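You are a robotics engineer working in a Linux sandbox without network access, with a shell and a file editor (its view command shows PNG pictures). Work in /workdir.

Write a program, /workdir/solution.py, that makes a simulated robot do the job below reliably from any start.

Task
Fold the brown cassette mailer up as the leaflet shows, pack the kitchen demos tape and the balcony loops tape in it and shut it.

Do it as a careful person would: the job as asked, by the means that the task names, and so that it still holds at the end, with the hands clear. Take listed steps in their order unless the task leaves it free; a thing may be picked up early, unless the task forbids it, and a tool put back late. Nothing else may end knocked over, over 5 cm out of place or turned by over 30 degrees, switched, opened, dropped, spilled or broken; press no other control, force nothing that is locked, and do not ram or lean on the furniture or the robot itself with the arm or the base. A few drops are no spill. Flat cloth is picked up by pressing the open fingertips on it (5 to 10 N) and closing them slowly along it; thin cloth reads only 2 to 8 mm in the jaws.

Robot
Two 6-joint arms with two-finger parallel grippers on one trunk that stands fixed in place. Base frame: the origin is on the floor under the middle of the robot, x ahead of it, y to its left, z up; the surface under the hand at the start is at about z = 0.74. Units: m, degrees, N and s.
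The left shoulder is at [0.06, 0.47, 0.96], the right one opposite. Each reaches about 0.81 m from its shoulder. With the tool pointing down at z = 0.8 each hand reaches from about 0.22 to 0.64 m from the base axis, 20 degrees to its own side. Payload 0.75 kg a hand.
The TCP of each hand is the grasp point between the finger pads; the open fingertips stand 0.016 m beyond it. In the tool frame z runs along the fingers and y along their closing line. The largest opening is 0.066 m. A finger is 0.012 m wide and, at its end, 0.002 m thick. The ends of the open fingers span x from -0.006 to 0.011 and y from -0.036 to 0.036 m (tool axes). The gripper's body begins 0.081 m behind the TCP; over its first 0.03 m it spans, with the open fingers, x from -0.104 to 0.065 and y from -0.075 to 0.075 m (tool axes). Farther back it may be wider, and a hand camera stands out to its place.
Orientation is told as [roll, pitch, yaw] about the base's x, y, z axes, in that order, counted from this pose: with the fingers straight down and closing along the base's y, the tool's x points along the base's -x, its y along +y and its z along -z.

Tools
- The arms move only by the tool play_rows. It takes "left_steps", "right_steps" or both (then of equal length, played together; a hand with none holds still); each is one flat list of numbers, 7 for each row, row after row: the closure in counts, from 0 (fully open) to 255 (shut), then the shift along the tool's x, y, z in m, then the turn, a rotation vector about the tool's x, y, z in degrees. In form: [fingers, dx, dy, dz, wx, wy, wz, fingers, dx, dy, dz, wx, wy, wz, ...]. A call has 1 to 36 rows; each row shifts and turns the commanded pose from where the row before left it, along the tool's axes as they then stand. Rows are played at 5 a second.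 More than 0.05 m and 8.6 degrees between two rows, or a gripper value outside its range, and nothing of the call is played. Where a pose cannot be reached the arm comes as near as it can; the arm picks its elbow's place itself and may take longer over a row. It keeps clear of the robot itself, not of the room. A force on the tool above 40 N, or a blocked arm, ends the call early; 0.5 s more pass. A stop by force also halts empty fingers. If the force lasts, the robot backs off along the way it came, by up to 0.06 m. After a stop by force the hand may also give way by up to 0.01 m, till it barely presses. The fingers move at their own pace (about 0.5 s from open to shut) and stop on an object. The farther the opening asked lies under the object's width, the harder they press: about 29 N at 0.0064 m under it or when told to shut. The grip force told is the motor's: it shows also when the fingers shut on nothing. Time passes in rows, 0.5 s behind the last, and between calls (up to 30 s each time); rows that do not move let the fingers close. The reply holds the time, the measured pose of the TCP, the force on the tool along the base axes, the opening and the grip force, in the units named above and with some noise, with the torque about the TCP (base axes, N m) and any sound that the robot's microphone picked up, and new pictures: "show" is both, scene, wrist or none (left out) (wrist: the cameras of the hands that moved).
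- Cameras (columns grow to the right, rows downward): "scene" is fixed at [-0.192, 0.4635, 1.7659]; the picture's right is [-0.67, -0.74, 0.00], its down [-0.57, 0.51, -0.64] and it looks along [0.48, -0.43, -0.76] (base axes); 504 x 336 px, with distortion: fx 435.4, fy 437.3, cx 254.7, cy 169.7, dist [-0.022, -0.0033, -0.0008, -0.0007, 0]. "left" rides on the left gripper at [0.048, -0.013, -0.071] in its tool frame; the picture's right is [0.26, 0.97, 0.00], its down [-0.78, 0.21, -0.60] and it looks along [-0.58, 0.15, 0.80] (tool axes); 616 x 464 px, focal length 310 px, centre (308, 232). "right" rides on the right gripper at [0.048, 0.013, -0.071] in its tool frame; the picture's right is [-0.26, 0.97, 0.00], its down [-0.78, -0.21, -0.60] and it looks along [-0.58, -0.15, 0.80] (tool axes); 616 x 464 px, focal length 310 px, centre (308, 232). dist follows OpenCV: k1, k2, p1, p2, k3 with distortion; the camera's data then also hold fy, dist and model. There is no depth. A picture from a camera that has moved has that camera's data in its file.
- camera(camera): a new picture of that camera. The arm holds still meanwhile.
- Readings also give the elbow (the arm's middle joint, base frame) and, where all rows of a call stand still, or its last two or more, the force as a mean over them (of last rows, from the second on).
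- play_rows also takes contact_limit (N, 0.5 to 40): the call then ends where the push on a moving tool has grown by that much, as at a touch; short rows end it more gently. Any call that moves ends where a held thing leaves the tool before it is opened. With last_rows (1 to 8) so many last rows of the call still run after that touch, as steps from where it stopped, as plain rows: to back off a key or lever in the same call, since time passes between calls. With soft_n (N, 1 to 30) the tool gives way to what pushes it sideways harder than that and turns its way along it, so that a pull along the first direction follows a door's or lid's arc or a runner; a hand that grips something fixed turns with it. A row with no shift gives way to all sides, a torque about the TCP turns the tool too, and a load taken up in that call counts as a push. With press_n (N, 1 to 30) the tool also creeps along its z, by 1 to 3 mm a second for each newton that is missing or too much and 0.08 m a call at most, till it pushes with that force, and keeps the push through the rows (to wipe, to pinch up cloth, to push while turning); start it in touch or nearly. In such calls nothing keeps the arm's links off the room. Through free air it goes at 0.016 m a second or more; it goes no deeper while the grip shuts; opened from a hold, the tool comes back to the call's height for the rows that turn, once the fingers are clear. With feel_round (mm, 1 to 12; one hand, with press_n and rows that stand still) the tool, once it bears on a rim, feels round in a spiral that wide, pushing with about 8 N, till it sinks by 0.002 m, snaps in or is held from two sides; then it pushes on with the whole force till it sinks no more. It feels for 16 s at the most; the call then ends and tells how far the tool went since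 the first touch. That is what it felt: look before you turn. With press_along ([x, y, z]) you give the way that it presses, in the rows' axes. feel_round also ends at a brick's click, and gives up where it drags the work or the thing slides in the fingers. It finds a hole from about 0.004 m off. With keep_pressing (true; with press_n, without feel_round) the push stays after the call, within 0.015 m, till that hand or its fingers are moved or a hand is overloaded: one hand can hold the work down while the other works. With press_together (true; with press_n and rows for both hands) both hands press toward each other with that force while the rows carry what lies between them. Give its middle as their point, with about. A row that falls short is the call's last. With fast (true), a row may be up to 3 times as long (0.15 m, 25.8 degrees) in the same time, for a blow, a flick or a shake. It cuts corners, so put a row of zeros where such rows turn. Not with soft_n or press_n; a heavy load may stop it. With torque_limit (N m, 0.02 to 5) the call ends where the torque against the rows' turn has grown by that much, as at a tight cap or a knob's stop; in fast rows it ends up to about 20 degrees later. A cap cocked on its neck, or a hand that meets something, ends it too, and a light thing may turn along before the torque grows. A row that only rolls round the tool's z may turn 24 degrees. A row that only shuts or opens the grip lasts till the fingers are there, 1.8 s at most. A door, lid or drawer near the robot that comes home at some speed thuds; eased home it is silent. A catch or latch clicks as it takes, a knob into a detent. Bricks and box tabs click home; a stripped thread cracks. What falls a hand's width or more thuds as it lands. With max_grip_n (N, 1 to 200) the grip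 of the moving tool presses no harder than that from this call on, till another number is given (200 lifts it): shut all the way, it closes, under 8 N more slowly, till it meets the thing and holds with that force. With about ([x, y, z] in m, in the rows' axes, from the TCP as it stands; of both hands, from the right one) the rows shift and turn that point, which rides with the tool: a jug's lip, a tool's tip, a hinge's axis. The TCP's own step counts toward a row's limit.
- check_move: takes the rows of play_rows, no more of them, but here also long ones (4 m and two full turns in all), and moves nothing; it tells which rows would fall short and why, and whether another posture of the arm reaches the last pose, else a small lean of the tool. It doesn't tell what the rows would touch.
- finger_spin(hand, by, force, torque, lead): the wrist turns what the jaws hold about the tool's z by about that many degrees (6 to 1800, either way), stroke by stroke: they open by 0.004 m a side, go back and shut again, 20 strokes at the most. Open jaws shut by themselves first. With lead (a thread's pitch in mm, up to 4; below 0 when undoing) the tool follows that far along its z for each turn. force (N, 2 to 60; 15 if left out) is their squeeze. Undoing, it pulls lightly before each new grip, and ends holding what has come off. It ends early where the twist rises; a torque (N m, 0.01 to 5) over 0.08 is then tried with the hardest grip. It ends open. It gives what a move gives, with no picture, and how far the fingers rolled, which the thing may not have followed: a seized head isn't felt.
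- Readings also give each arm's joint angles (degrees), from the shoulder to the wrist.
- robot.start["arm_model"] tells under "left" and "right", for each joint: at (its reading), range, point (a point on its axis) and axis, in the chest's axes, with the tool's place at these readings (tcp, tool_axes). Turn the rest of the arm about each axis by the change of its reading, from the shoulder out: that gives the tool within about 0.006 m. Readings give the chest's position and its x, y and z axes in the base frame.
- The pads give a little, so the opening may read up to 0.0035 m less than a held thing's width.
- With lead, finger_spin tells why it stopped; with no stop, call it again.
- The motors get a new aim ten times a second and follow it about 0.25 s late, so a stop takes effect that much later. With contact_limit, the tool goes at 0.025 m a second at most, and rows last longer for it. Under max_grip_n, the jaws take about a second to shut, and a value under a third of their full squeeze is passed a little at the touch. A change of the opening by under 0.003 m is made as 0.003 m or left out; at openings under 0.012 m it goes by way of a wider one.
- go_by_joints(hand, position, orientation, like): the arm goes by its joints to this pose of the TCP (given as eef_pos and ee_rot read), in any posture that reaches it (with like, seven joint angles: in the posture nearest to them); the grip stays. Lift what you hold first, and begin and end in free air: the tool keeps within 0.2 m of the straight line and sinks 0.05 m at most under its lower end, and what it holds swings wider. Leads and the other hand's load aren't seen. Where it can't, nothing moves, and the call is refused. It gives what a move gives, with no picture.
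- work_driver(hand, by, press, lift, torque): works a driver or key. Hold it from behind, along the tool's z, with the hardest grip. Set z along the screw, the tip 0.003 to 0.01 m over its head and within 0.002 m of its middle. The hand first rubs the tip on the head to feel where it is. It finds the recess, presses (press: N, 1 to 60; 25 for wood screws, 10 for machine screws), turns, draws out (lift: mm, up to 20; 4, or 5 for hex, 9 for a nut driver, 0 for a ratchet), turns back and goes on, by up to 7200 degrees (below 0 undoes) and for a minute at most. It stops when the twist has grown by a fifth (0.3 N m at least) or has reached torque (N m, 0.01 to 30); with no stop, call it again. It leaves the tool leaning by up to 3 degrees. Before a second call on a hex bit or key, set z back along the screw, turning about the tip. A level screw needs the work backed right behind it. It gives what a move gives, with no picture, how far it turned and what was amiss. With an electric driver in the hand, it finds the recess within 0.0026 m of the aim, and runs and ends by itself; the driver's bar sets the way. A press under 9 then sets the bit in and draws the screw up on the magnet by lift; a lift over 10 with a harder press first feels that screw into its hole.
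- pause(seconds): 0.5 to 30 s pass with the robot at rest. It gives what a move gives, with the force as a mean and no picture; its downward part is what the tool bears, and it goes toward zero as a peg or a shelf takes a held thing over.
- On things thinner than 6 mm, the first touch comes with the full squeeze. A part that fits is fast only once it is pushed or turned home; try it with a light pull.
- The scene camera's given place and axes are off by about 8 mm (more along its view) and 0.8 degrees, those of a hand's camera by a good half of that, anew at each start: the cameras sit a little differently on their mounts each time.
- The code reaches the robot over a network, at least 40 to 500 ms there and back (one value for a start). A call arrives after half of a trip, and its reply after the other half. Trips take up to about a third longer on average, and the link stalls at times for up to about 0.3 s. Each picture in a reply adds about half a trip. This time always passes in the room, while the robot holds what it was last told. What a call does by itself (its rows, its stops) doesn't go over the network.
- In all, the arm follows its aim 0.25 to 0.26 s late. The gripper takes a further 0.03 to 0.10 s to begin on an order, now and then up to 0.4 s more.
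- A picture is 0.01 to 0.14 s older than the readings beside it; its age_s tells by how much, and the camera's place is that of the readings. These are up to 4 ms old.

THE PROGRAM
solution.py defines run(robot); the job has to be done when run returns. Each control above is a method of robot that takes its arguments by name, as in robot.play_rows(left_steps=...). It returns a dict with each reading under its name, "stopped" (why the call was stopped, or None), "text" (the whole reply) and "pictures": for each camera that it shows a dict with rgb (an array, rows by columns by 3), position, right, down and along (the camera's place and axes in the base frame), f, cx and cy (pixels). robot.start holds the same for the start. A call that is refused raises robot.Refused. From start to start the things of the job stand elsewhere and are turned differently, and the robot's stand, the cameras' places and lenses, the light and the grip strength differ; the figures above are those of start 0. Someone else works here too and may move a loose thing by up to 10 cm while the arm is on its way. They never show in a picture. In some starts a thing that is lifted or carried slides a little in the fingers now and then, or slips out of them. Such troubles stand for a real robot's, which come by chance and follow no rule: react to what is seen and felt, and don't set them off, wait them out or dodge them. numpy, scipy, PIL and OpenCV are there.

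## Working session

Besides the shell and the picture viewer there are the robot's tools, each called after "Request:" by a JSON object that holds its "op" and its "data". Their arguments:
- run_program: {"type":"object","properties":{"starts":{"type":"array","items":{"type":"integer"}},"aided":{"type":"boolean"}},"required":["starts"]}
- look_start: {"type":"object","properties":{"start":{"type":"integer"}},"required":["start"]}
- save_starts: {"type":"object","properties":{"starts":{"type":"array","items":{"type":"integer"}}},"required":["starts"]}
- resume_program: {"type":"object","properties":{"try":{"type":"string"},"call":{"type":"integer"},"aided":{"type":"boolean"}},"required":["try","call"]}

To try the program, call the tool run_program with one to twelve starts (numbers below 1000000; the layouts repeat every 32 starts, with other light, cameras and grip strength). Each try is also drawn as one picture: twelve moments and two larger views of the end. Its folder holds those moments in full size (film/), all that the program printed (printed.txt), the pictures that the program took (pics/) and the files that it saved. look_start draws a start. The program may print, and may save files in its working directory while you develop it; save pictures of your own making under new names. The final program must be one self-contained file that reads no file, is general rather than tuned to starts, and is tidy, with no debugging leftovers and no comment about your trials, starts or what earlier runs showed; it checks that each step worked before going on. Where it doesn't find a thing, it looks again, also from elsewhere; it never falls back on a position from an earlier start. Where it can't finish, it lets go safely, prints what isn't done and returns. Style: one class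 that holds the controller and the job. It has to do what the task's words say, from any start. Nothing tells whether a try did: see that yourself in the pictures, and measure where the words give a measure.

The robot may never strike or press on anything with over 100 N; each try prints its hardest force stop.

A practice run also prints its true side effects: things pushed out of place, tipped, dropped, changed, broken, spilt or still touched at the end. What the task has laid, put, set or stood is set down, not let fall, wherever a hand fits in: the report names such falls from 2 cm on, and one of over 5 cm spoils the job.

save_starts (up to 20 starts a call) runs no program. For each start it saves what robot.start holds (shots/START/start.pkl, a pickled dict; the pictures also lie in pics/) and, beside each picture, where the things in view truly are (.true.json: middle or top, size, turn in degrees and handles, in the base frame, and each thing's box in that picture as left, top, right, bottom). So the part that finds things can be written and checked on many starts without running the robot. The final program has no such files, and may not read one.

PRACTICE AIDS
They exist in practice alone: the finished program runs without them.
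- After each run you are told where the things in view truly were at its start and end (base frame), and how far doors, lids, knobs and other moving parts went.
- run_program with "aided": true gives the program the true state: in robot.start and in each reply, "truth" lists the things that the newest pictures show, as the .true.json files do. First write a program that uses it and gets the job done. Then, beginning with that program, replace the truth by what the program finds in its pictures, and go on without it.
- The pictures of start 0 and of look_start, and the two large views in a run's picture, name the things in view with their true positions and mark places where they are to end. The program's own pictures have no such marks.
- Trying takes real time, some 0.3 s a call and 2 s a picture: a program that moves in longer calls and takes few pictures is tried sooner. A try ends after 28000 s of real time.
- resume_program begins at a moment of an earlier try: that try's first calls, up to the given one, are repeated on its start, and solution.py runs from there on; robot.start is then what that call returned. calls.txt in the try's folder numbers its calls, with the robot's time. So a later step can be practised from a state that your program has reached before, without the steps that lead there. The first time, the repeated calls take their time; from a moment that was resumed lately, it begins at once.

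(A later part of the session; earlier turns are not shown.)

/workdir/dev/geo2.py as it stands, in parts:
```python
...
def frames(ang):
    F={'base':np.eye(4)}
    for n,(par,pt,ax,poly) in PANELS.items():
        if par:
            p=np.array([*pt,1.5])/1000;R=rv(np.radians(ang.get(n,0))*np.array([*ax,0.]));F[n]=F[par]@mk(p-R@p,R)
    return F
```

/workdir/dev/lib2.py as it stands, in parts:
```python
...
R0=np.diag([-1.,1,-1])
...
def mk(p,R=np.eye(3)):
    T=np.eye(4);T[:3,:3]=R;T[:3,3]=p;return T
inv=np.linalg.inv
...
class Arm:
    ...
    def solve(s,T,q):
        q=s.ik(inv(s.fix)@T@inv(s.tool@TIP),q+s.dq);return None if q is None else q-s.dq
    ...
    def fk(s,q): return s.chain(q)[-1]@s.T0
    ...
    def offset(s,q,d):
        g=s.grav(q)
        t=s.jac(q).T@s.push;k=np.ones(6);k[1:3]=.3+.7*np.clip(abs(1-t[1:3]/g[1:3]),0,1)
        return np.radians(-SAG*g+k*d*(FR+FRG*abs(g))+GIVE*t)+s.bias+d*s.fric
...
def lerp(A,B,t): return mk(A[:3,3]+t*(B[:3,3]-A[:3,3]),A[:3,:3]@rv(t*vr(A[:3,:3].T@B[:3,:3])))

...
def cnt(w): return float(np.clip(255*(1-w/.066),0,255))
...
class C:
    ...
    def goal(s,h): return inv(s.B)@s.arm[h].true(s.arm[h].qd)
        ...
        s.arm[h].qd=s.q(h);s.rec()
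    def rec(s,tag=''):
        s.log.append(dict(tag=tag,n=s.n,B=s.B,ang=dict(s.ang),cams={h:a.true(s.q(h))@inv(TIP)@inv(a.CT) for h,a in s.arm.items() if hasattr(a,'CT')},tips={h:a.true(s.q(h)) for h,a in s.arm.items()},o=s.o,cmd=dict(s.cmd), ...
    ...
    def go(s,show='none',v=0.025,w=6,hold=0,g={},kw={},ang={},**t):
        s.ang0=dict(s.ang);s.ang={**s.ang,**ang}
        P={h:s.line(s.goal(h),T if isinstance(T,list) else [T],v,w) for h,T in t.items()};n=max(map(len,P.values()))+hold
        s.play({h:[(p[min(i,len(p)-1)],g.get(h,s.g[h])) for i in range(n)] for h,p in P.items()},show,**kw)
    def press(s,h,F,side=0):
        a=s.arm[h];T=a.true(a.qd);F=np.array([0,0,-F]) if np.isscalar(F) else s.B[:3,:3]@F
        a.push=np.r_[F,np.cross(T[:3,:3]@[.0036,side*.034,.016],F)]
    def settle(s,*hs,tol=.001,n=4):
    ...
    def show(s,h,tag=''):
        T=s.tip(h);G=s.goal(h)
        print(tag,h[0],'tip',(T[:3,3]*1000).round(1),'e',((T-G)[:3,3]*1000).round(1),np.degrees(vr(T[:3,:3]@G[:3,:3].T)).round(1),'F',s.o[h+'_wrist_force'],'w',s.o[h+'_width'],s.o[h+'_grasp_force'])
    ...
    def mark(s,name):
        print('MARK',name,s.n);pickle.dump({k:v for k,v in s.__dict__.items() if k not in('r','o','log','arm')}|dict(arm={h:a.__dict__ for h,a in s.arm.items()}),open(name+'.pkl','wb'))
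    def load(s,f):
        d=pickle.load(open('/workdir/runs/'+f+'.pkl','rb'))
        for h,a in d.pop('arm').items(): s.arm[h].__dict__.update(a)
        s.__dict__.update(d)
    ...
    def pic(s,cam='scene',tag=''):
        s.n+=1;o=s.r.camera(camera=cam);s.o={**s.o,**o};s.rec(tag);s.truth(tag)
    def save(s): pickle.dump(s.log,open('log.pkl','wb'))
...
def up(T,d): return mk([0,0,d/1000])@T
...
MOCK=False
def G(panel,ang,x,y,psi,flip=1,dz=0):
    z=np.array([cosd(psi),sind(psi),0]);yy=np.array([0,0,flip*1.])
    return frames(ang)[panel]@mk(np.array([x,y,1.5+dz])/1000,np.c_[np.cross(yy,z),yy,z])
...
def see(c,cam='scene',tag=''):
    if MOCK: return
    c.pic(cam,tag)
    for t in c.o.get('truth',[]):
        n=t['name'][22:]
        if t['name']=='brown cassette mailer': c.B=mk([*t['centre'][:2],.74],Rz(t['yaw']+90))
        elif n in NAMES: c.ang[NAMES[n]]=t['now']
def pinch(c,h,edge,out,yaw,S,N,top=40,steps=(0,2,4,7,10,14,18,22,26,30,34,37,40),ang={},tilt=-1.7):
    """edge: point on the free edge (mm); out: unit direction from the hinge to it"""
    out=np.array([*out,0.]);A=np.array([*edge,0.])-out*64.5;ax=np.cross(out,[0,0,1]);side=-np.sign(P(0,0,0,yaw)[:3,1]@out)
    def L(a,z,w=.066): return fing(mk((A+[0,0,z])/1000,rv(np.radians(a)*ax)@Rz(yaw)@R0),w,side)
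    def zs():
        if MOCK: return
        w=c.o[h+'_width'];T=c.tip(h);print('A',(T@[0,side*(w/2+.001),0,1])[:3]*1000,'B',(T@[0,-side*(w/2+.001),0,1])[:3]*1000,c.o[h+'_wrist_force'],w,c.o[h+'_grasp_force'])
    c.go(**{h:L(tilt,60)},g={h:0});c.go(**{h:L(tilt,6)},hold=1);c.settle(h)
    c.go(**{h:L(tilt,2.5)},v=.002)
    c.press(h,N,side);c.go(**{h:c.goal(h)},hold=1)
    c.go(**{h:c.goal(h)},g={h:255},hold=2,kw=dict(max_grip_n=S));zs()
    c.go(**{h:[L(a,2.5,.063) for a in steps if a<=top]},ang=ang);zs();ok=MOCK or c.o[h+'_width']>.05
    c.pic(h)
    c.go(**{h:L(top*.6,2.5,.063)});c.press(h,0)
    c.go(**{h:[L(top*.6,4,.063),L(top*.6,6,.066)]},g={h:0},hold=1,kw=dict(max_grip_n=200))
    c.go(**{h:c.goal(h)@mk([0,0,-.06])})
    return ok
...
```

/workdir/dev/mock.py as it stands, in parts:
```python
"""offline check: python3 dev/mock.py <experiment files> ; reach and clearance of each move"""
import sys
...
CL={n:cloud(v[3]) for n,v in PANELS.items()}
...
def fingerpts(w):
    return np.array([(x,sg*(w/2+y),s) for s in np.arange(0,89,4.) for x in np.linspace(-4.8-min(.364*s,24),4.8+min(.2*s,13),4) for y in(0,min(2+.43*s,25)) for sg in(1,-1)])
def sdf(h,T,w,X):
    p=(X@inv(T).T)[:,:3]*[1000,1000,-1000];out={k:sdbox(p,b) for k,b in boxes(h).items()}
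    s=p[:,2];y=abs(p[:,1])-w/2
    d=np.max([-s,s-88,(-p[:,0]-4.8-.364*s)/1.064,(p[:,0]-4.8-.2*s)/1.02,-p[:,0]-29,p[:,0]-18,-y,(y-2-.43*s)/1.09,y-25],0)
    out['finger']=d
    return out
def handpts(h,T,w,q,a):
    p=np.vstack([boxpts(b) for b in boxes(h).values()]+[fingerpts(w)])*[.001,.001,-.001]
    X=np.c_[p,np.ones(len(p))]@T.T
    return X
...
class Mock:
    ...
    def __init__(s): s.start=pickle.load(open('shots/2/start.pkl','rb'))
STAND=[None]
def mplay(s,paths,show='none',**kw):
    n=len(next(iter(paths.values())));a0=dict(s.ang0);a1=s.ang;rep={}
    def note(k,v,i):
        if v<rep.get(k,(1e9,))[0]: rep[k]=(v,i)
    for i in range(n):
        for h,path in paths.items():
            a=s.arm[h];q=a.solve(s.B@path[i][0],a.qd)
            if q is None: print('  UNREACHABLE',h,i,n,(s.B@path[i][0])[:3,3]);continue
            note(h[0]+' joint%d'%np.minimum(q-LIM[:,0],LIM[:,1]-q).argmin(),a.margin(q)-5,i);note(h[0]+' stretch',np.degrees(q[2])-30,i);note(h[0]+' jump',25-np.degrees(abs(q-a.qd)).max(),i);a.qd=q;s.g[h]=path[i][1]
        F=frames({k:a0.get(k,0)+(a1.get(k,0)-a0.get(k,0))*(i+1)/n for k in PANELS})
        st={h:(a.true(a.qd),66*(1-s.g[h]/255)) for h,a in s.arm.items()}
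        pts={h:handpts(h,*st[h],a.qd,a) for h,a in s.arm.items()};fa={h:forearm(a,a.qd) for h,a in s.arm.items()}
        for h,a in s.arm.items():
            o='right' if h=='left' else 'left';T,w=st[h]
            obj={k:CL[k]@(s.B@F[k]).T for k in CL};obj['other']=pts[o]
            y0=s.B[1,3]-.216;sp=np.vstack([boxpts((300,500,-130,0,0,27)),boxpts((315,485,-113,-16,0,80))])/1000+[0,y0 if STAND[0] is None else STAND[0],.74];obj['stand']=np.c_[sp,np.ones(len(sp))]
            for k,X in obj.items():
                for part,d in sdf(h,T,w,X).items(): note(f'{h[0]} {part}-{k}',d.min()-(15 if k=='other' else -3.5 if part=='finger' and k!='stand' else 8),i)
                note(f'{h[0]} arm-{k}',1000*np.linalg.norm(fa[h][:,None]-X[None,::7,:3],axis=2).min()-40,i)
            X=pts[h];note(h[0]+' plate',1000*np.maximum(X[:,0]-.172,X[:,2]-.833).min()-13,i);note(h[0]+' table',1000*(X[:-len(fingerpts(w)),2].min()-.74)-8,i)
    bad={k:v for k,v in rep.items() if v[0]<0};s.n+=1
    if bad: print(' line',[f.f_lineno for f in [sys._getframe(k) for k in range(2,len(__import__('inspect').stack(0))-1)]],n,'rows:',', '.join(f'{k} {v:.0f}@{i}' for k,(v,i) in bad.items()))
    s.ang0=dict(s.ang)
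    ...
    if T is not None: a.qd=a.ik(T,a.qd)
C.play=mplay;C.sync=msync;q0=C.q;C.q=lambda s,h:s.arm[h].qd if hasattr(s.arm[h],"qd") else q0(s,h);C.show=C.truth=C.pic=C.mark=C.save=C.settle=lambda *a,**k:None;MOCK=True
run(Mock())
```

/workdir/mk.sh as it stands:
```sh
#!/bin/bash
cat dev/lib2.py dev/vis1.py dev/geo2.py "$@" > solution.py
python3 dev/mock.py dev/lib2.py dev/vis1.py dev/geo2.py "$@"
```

Request:
{"op": "resume_program", "data": {"try": "025_start2", "call": 71, "aided": true}}

```text
start 2: the program ran to its end; ended at 199 s after 47 calls; force stops 0; side effects: tape mailer front is still touched; picture: runs/027_start2/film.png
truly, at the start (base frame, m): brown cassette mailer middle [0.336, 0.035, 0.741], turned -94.0 degrees; kitchen demos tape middle [0.395, -0.265, 0.784], turned -97.0 degrees; brown cassette mailer inside top [0.34, 0.035, 0.743], turned -94.0 degrees; balcony loops tape middle [0.386, -0.344, 0.784], turned -97.0 degrees; tape stand middle [0.39, -0.304, 0.753], turned -97.0 degrees; brown cassette mailer front wall middle [0.255, 0.041, 0.741], turned to 0.0 degrees (shut 90.0, open 0.0); brown cassette mailer right inner wall middle [0.324, -0.141, 0.741], turned to 0.0 degrees (shut 90.0, open 0.0); brown cassette mailer right front ear middle [0.249, -0.062, 0.741], turned to -0.0 degrees (shut 90.0, open 0.0); brown cassette mailer right wall top middle [0.326, -0.109, 0.741], turned to 0.0 degrees (shut 90.0, open 0.0); brown cassette mailer right outer wall middle [0.328, -0.077, 0.741], turned to -0.0 degrees (shut 90.0, open 0.0); brown cassette mailer back wall middle [0.417, 0.03, 0.741], turned to -0.0 degrees (shut 90.0, open 0.0); brown cassette mailer left front ear middle [0.263, 0.144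, 0.741], turned to -0.0 degrees (shut 90.0, open 0.0); brown cassette mailer right back ear middle [0.409, -0.073, 0.741], turned to 0.0 degrees (shut 90.0, open 0.0); brown cassette mailer left outer wall middle [0.344, 0.148, 0.741], turned to -0.0 degrees (shut 90.0, open 0.0); brown cassette mailer left wall top middle [0.346, 0.18, 0.741], turned to 0.0 degrees (shut 90.0, open 0.0); brown cassette mailer left back ear middle [0.423, 0.133, 0.741], turned to 0.0 degrees (shut 90.0, open 0.0)
truly, at the end (base frame, m): brown cassette mailer middle [0.436, 0.266, 0.781], turned -98.0 degrees; kitchen demos tape middle [0.395, -0.265, 0.784], turned -97.0 degrees; brown cassette mailer inside top [0.44, 0.265, 0.782], turned -98.0 degrees; balcony loops tape middle [0.386, -0.344, 0.784], turned -97.0 degrees; brown cassette mailer front wall middle [0.39, 0.272, 0.821], turned to 88.7 degrees (shut 90.0, open 0.0); brown cassette mailer left front ear middle [0.404, 0.374, 0.821], turned to -0.2 degrees (shut 90.0, open 0.0); brown cassette mailer left outer wall middle [0.452, 0.377, 0.783], turned to 0.1 degrees (shut 90.0, open 0.0); brown cassette mailer left wall top middle [0.456, 0.409, 0.784], turned to -0.0 degrees (shut 90.0, open 0.0); brown cassette mailer back wall middle [0.515, 0.255, 0.766], turned to 2.6 degrees (shut 90.0, open 0.0); brown cassette mailer left back ear middle [0.528, 0.357, 0.768], turned to 0.6 degrees (shut 90.0, open 0.0); brown cassette mailer left inner wall middle [0.461, 0.441, 0.784], turned to -0.0 degrees (shut 90.0, open 0.0); brown cassette mailer right outer wall middle [0.42, 0.154, 0.78], turned to -0.0 degrees (shut 90.0, open 0.0); brown cassette mailer right back ear middle [0.499, 0.153, 0.765], turned to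 0.6 degrees (shut 90.0, open 0.0); brown cassette mailer lid middle [0.594, 0.244, 0.755], turned to 2.3 degrees (shut 90.0, open 0.0); brown cassette mailer left lid wing middle [0.607, 0.336, 0.756], turned to 0.5 degrees (shut 90.0, open 0.0); brown cassette mailer right wall top middle [0.416, 0.122, 0.779], turned to 0.0 degrees (shut 90.0, open 0.0)
truly, parts that move: brown cassette mailer front wall turns from 90 (shut) to 0 (open) degrees: 0 at the start, 0 to 132.9 on the way, 88.7 at the end; brown cassette mailer right inner wall turns from 90 (shut) to 0 (open) degrees: 0 at the start, 0 to 0 on the way, -0 at the end; brown cassette mailer right front ear turns from 90 (shut) to 0 (open) degrees: -0 at the start, -0 to 0.7 on the way, 0.2 at the end; brown cassette mailer right wall top turns from 90 (shut) to 0 (open) degrees: 0 at the start, -0.1 to 0 on the way, 0 at the end; brown cassette mailer right outer wall turns from 90 (shut) to 0 (open) degrees: -0 at the start, -0.1 to 0.7 on the way, -0 at the end; brown cassette mailer back wall turns from 90 (shut) to 0 (open) degrees: -0 at the start, -0.1 to 2.6 on the way, 2.6 at the end; brown cassette mailer left front ear turns from 90 (shut) to 0 (open) degrees: -0 at the start, -0.2 to 0.3 on the way, -0.2 at the end; brown cassette mailer right back ear turns from 90 (shut) to 0 (open) degrees: 0 at the start, 0 to 0.6 on the way, 0.6 at the end
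 l tip [ 16.9 116.8   2.4] e [-2.2 -5.9 -0.1] [-0.7  0.3 -0.8] F [3.3, -7.0, 7.3] w 0.0658 0.1
82  T [0.396, 0.25, 0.741] -3.0 0 fw=22
 l tip [45.  38.5  1.9] e [-6.8 -4.3 -0.6] [-0.5  0.7 -0.9] F [-9.7, -1.1, 11.0] w 0.0653 0.0
89  T [0.421, 0.269, 0.742] -7.0 0 fw=22
90  T [0.421, 0.269, 0.742] -7.0 0 fw=22
MARK b 90
 l tip [-85.5  45.2  14.9] e [-0.4  0.2 -0.5] [ 0.   0.3 -0.3] F [-2.4, 0.7, 4.6] w 0.0299 0.2
 l tip [-77.8  45.7  26.9] e [0.3 0.7 0.7] [-0.2  0.1  0.1] F [-2.5, 0.7, -3.4] w 0.0018 33.3
 l tip [-51.4  44.   37.6] e [ 1.1 -1.   0.6] [-0.3 -0.1 -0.3] F [-5.2, 1.1, 2.7] w 0.0018 33.1
95  T [0.422, 0.267, 0.742] -7.0 0 fw=88
99  T [0.423, 0.268, 0.742] -7.0 0 fw=44
 l tip [-77.8  46.5  25.4] e [ 0.1  1.5 -0.8] [-0.1  0.1 -0. ] F [-0.9, 1.6, 3.1] w 0.0299 0.0
 l tip [-77.   46.4  25.6] e [ 0.9  1.4 -0.7] [ 0.  -0.1 -0. ] F [-3.8, 3.1, 5.4] w 0.0018 32.9
 l tip [-37.1  44.7  35.2] e [ 0.4 -0.3  1.5] [-0.6 -0.1 -0.4] F [-5.8, 1.8, 3.7] w 0.0018 33.3
104  T [0.423, 0.265, 0.743] -8.0 1 fw=113
108  T [0.424, 0.266, 0.742] -7.0 0 fw=67
 l tip [-67.5  44.9  33.7] e [-1.1 -0.1 -0.5] [-0.2  0.3 -0.1] F [-3.2, 1.3, 2.3] w 0.0299 0.1
 l tip [-65.8  44.4  34.2] e [ 0.6 -0.6 -0. ] [-0.4  0.1 -0.1] F [-0.9, 0.7, 3.9] w 0.0018 32.9
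 l tip [-26.6  44.5  29.3] e [ 0.8 -0.5  2.7] [-0.5 -0.1  0. ] F [-8.0, 1.9, 2.2] w 0.0018 32.9
113  T [0.425, 0.265, 0.743] -7.0 1 fw=133 bw=1
117  T [0.436, 0.266, 0.781] -8.0 12 fw=89 bw=3 l=2
MARK a 117
```

```bash
cd /workdir; python3 - <<'E'
s=open('dev/mock.py').read()
s=s.replace("-.74)-8,i)","-.74)-8,i);note(h[0]+' tips-table',1000*(X[-len(fingerpts(w)):,2].min()-.74)+.5,i)")
s=s.replace("-3.5 if part=='finger'","FM[0] if part=='finger'").replace("STAND=[None]","STAND=[None];FM=[-3.5]")
open('dev/mock.py','w').write(s)
E
cat > dev/t18.py <<'E'
import sys
for f in('lib2','vis1','geo2'): exec(open(f'dev/{f}.py').read())
exec(open('dev/mock.py').read().split("exec(open(f).read())")[1].split('class Mock')[0])
a=Arm('left');B=mk([.325,.19,.74])
def clear(T,w,ang,skip=()):
    F=frames(ang);o={}
    for k in CL:
        for part,d in sdf('left',T,w,CL[k]@F[k].T).items(): o[part+'-'+k]=d.min()
    X=handpts('left',T,w,0,0);n=len(fingerpts(w));o['table']=X[:-n,2].min()*1000;o['tips']=X[-n:,2].min()*1000
    return ' '.join(f'{k} {v:.0f}' for k,v in o.items() if v<(12 if 'finger' not in k else 5) or k in('table','tips'))
for psi in(240,245):
  for rest,e,w,dz in((24,46,24,1),(24,46,28,2),(24,50,28,2),(20,46,24,1)):
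    T=G('bearL',dict(bearL=e),74,106,psi,-1);T[:3,3]=G('bearL',dict(bearL=rest),74,106,psi,-1,dz)[:3,3]
    print(psi,rest,e,w,clear(T,w,dict(bearL=rest)))
  q=np.radians([20,30,100,0,50,0])
  for th,e in((0,46),(20,44),(45,35),(70,18),(90,5),(110,-5),(125,-12),(136,-14)):
    an=dict(back=th,bearL=e);T=G('bearL',an,74,106,psi,-1);q=a.solve(B@T,q);print(th,e,np.degrees(q).round(),clear(T,2,an))
E
python3 dev/t18.py
```

```text
240 24 46 24 finger-bearL 3 table 2 tips 2
240 24 46 28 finger-bearL 4 table 3 tips 1
240 24 50 28 finger-bearL 3 table 10 tips 2
240 20 46 24 finger-bearL 2 table 0 tips -0
0 46 [  7.  47.  93.  42.  78. -29.] finger-bearL 1 table 9 tips 16
20 44 [  7.  35. 110.  48.  60. -48.] finger-bearL 1 table 38 tips 24
45 35 [  5.  29. 125.  71.  49. -91.] finger-bearL 1 table 40 tips 24
70 18 [  -0.   34.  130.   84.   56. -137.] finger-bearL 1 table 27 tips 20
90 5 [  -2.   37.  129.   85.   60. -164.] finger-bearL 1 cam-innerL 11 table 13 tips 19
110 -5 [  -2.   37.  131.   88.   60. -189.] finger-bearL 1 cam-innerL 9 table 8 tips 18
125 -12 [  -1.   35.  134.   92.   58. -208.] finger-bearL 1 table 14 tips 17
136 -14 [  -1.   36.  138.   99.   59. -226.] finger-bearL 1 rail-innerL 3 table 5 tips 16
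245 24 46 24 finger-bearL 3 table 7 tips 2
245 24 46 28 finger-bearL 4 table 7 tips 1
245 24 50 28 finger-bearL 3 table 14 tips 2
245 20 46 24 finger-bearL 2 table 5 tips 0
0 46 [  6.  44.  98.  45.  73. -31.] finger-bearL 1 table 14 tips 17
20 44 [  6.  33. 114.  54.  56. -53.] finger-bearL 1 table 38 tips 24
45 35 [   4.   30.  129.   79.   49. -100.] finger-bearL 1 table 36 tips 23
70 18 [  -2.   36.  131.   89.   60. -143.] finger-bearL 1 table 19 tips 20
90 5 [  -4.   40.  128.   86.   65. -167.] finger-bearL 1 cam-innerL 3 table 4 tips 19
110 -5 [  -4.   40.  129.   86.   65. -190.] finger-bearL 1 cam-innerL 3 table 0 tips 17
125 -12 [  -3.   39.  131.   87.   63. -207.] finger-bearL 1 rail-innerL 9 cam-innerL 9 table 6 tips 17
136 -14 [  -3.   38.  134.   93.   63. -223.] finger-bearL 1 rail-innerL 2 table 0 tips 16
```

```bash
cd /workdir; python3 - <<'E'
s=open('dev/lib2.py').read()
s=s.replace("    def rec(s","""    def jump(s,h,T,flip=False):
        a=s.arm[h];c=[]
        for q4 in(-2,0,2):
            for q5 in(-1,1):
                q=a.solve(s.B@T,np.array([0,.5,2,q4,q5,0]))
                if q is None: raise RuntimeError('far')
                q[[3,5]]=(q[[3,5]]+np.pi)%(2*np.pi)-np.pi
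                if (q[4]<0)==flip: c.append(q)
        s.joints(h,c[0])
    def joints(s,h,q):
        a=s.arm[h];a.dir=np.sign(q-a.qd);a.qd=q;T=a.fk(q+a.offset(q,a.dir))
        e=Rot.from_matrix(T[:3,:3]@R0).as_euler('xyz',degrees=True)
        s.n+=1;s.o=s.r.go_by_joints(hand=h,position=[float(x) for x in T[:3,3]],orientation=[float(x) for x in e],like=[float(x) for x in np.insert(np.degrees(q),2,0)]);s.cmd[h]=T;s.rec()
    def rec(s""",1)
s=s.replace("def pinch(c,h,edge,out,yaw,S,N,top=40,steps=(0,2,4,7,10,14,18,22,26,30,34,37,40)","def pinch(c,h,edge,out,yaw,S,N,top=40,steps=(0,2,4,7,10,14,18,22,26,30,34,37,40,43)")
s=s.replace("""    c.pic(h)
    c.go(**{h:L(top*.6,2.5,.063)});c.press(h,0)
    c.go(**{h:[L(top*.6,4,.063),L(top*.6,6,.066)]},g={h:0},hold=1,kw=dict(max_grip_n=200))
""","""    c.press(h,0);w=.06 if MOCK else c.o[h+'_width']
    c.go(**{h:[L(top,6,.063),L(top,9,.063)]},ang={k:.6*(v-14) for k,v in ang.items()})
    c.go(**{h:L(top,9,.066)},g={h:0},hold=1,kw=dict(max_grip_n=200))
""")
open('dev/lib2.py','w').write(s)
s=open('dev/mock.py').read()
s=s.replace("C.play=mplay","""def mjoints(s,h,q):
    a=s.arm[h];q0=a.qd;s.ang0=dict(s.ang);print('  jump',h,np.degrees(q0).round(),np.degrees(q).round())
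    sv=a.solve;it=iter([q0+(q-q0)*t for t in np.linspace(0,1,21)[1:]]);a.solve=lambda T,qq:next(it)
    mplay(s,{h:[(np.eye(4),s.g[h])]*20});del a.solve
C.joints=mjoints;C.play=mplay""")
open('dev/mock.py','w').write(s)
E
cat > dev/e13.py <<'E'
def run(robot):
    c=C(robot);c.load('014_start2/a');c.B=mk([.3238,.168,.74]);h='left'
    try:
        pinch(c,h,(76,126.8),(0,1),0,8,17,top=40,ang=dict(bearL=55));see(c);see(c,h)
        rest=c.ang['bearL'];c.mark('a')
        E=lambda th,e,dz=0:G('bearL',dict(back=th,bearL=e),76,106,239,-1,dz)
        T=E(0,52);T[:3,3]=E(0,rest,2)[:3,3];A=T@mk([0,0,-.035])
        c.go(left=up(c.goal(h),120));c.jump(h,up(A,130),True);c.go(left=A,g={h:cnt(.028)},hold=1);c.settle(h);c.show(h);c.pic(h)
        c.go(left=T,v=.008,hold=1);c.show(h)
        c.go(left=[lerp(T,E(0,52),t) for t in(.01,.2,.5,1)],g={h:255},hold=1,ang=dict(bearL=52));c.show(h);c.pic()
        for tt in((5,20,45),(60,70,90),(110,125,138)):
            es=np.interp(tt,[0,20,45,70,90,110,138],[52,46,35,15,0,-14,-26])
            c.go(left=[E(t,e) for t,e in zip(tt,es)],w=4,ang=dict(back=tt[-1],bearL=es[-1]));c.show(h);c.pic()
        c.go(left=[E(115,-16),E(90,-8)],w=5,ang=dict(back=90,bearL=-8));c.pic()
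        B1=mk([.44,.2,.74]);T=inv(c.B)@B1@E(90,-8)
        c.go(left=[up(E(90,-8),4),up(T,4),T],v=.012,hold=1);c.B=B1
        c.go(left=c.goal(h),g={h:cnt(.02)},hold=2);c.go(left=c.goal(h)@mk([0,0,-.06]));see(c);c.go(left=up(c.goal(h),150));see(c,h)
        c.mark('b')
    finally: c.save()
E
./mk.sh dev/e13.py
```

```text
  jump left [ 50.  36.  66. -28. 108.  46.] [   9.   31.   85. -145.  -96.  169.]
 line [10] 5 rows: l finger-bearL -2@0
```

Request:
{"op": "resume_program", "data": {"try": "014_start2", "call": 20, "aided": true}}

```text
start 2: the program ran to its end; ended at 89 s after 35 calls; force stops 0; side effects: none; picture: runs/028_start2/film.png
truly, at the start (base frame, m): brown cassette mailer middle [0.336, 0.035, 0.741], turned -94.0 degrees; kitchen demos tape middle [0.395, -0.265, 0.784], turned -97.0 degrees; brown cassette mailer inside top [0.34, 0.035, 0.743], turned -94.0 degrees; balcony loops tape middle [0.386, -0.344, 0.784], turned -97.0 degrees; tape stand middle [0.39, -0.304, 0.753], turned -97.0 degrees; brown cassette mailer front wall middle [0.255, 0.041, 0.741], turned to 0.0 degrees (shut 90.0, open 0.0); brown cassette mailer right inner wall middle [0.324, -0.141, 0.741], turned to 0.0 degrees (shut 90.0, open 0.0); brown cassette mailer right front ear middle [0.249, -0.062, 0.741], turned to -0.0 degrees (shut 90.0, open 0.0); brown cassette mailer right wall top middle [0.326, -0.109, 0.741], turned to 0.0 degrees (shut 90.0, open 0.0); brown cassette mailer right outer wall middle [0.328, -0.077, 0.741], turned to -0.0 degrees (shut 90.0, open 0.0); brown cassette mailer back wall middle [0.417, 0.03, 0.741], turned to -0.0 degrees (shut 90.0, open 0.0); brown cassette mailer left front ear middle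 [0.263, 0.144, 0.741], turned to -0.0 degrees (shut 90.0, open 0.0); brown cassette mailer right back ear middle [0.409, -0.073, 0.741], turned to 0.0 degrees (shut 90.0, open 0.0); brown cassette mailer left outer wall middle [0.344, 0.148, 0.741], turned to -0.0 degrees (shut 90.0, open 0.0); brown cassette mailer left wall top middle [0.346, 0.18, 0.741], turned to 0.0 degrees (shut 90.0, open 0.0); brown cassette mailer left back ear middle [0.423, 0.133, 0.741], turned to 0.0 degrees (shut 90.0, open 0.0)
truly, at the end (base frame, m): brown cassette mailer middle [0.315, 0.147, 0.742], turned -88.0 degrees; kitchen demos tape middle [0.395, -0.265, 0.784], turned -97.0 degrees; balcony loops tape middle [0.386, -0.344, 0.784], turned -97.0 degrees; brown cassette mailer left lid wing middle [0.475, 0.244, 0.742], turned to 0.1 degrees (shut 90.0, open 0.0); tape stand middle [0.39, -0.304, 0.753], turned -97.0 degrees; brown cassette mailer lid middle [0.477, 0.151, 0.741], turned to 0.0 degrees (shut 90.0, open 0.0); brown cassette mailer tuck flap middle [0.553, 0.153, 0.742], turned to 0.0 degrees (shut 90.0, open 0.0); brown cassette mailer back wall middle [0.397, 0.149, 0.742], turned to -0.0 degrees (shut 90.0, open 0.0); brown cassette mailer right inner wall middle [0.32, -0.03, 0.742], turned to -0.0 degrees (shut 90.0, open 0.0); brown cassette mailer right lid wing middle [0.48, 0.058, 0.742], turned to 0.0 degrees (shut 90.0, open 0.0); brown cassette mailer right wall top middle [0.32, 0.002, 0.742], turned to 0.0 degrees (shut 90.0, open 0.0); brown cassette mailer right back ear middle [0.398, 0.046, 0.742], turned to 0.0 degrees (shut 90.0, open 0.0); blue synth plug middle [0.57, -0.456, 0.747], turned -90.0 degrees; brown cassette mailer front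 wall middle [0.234, 0.144, 0.742], turned to -0.0 degrees (shut 90.0, open 0.0); blue synth plug middle [0.57, -0.481, 0.747], turned -90.0 degrees; brown cassette mailer right outer wall middle [0.319, 0.034, 0.742], turned to 0.0 degrees (shut 90.0, open 0.0)
truly, parts that move: brown cassette mailer front wall turns from 90 (shut) to 0 (open) degrees: 0 at the start, 0 to 0 on the way, -0 at the end; brown cassette mailer right inner wall turns from 90 (shut) to 0 (open) degrees: 0 at the start, 0 to 0 on the way, -0 at the end; brown cassette mailer right front ear turns from 90 (shut) to 0 (open) degrees: -0 at the start, -0 to -0 on the way, -0 at the end; brown cassette mailer right wall top turns from 90 (shut) to 0 (open) degrees: 0 at the start, 0 to 0 on the way, 0 at the end; brown cassette mailer right outer wall turns from 90 (shut) to 0 (open) degrees: -0 at the start, -0 to -0 on the way, 0 at the end; brown cassette mailer back wall turns from 90 (shut) to 0 (open) degrees: -0 at the start, -0 to -0 on the way, -0 at the end; brown cassette mailer left front ear turns from 90 (shut) to 0 (open) degrees: -0 at the start, -0 to 0.1 on the way, 0.1 at the end; brown cassette mailer right back ear turns from 90 (shut) to 0 (open) degrees: 0 at the start, 0 to 0 on the way, 0 at the end
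A [74.81 63.45  1.99] B [ 75.06 129.61  -0.25] [-0.6, -0.7, 16.2] 0.0642 9.2
A [70.44 74.13  3.52] B [ 70.89 104.52  29.07] [-2.9, 4.6, 5.2] 0.0377 0.0
30  T [0.322, 0.173, 0.741] 1.0 0 lbe=10
31  T [0.322, 0.173, 0.741] 1.0 0 lbe=10
MARK a 31
 l tip [ 93.6 123.9  31.2] e [-0.4  0.2 -0.5] [-0.2  0.3  0.1] F [2.0, -0.8, 1.3] w 0.0281 0.1
38  T [0.322, 0.173, 0.741] 1.0 0 lbe=10
 l tip [ 79.1 107.5  12.2] e [3.1 2.2 4.2] [-0.3 -0.   0.3] F [6.0, 6.5, 12.6] w 0.0273 0.0
 l tip [74.5 96.1 19.4] e [-1.5  0.1 -2.6] [ 0.1  0.3 -0.1] F [4.1, -0.3, -3.6] w 0.0 24.1
41  T [0.315, 0.147, 0.742] 2.0 0 lbe=7
 l tip [ 56.9 101.6  26.6] e [-1.7  0.3 -2.1] [ 0.2  0.3 -0.4] F [4.8, -0.4, -3.9] w 0.0 23.2
43  T [0.315, 0.147, 0.742] 2.0 0 lbe=7
 l tip [ 51.8 106.8  23.2] e [-0.7  0.8 -1.8] [-0.2  0.3  0.3] F [-3.1, -0.5, 2.1] w 0.0 23.0
45  T [0.315, 0.147, 0.742] 2.0 0 lbe=7
 l tip [ 42.  104.1  24.3] e [-0.7  0.7 -1.4] [ 0.   0.2 -0. ] F [2.9, -0.6, -4.9] w 0.0 23.7
47  T [0.315, 0.147, 0.742] 2.0 0 lbe=7
49  T [0.315, 0.147, 0.742] 2.0 0 lbe=7
53  T [0.315, 0.147, 0.742] 2.0 0 lbe=7
55  T [0.315, 0.147, 0.742] 2.0 0 lbe=7
MARK b 55
```

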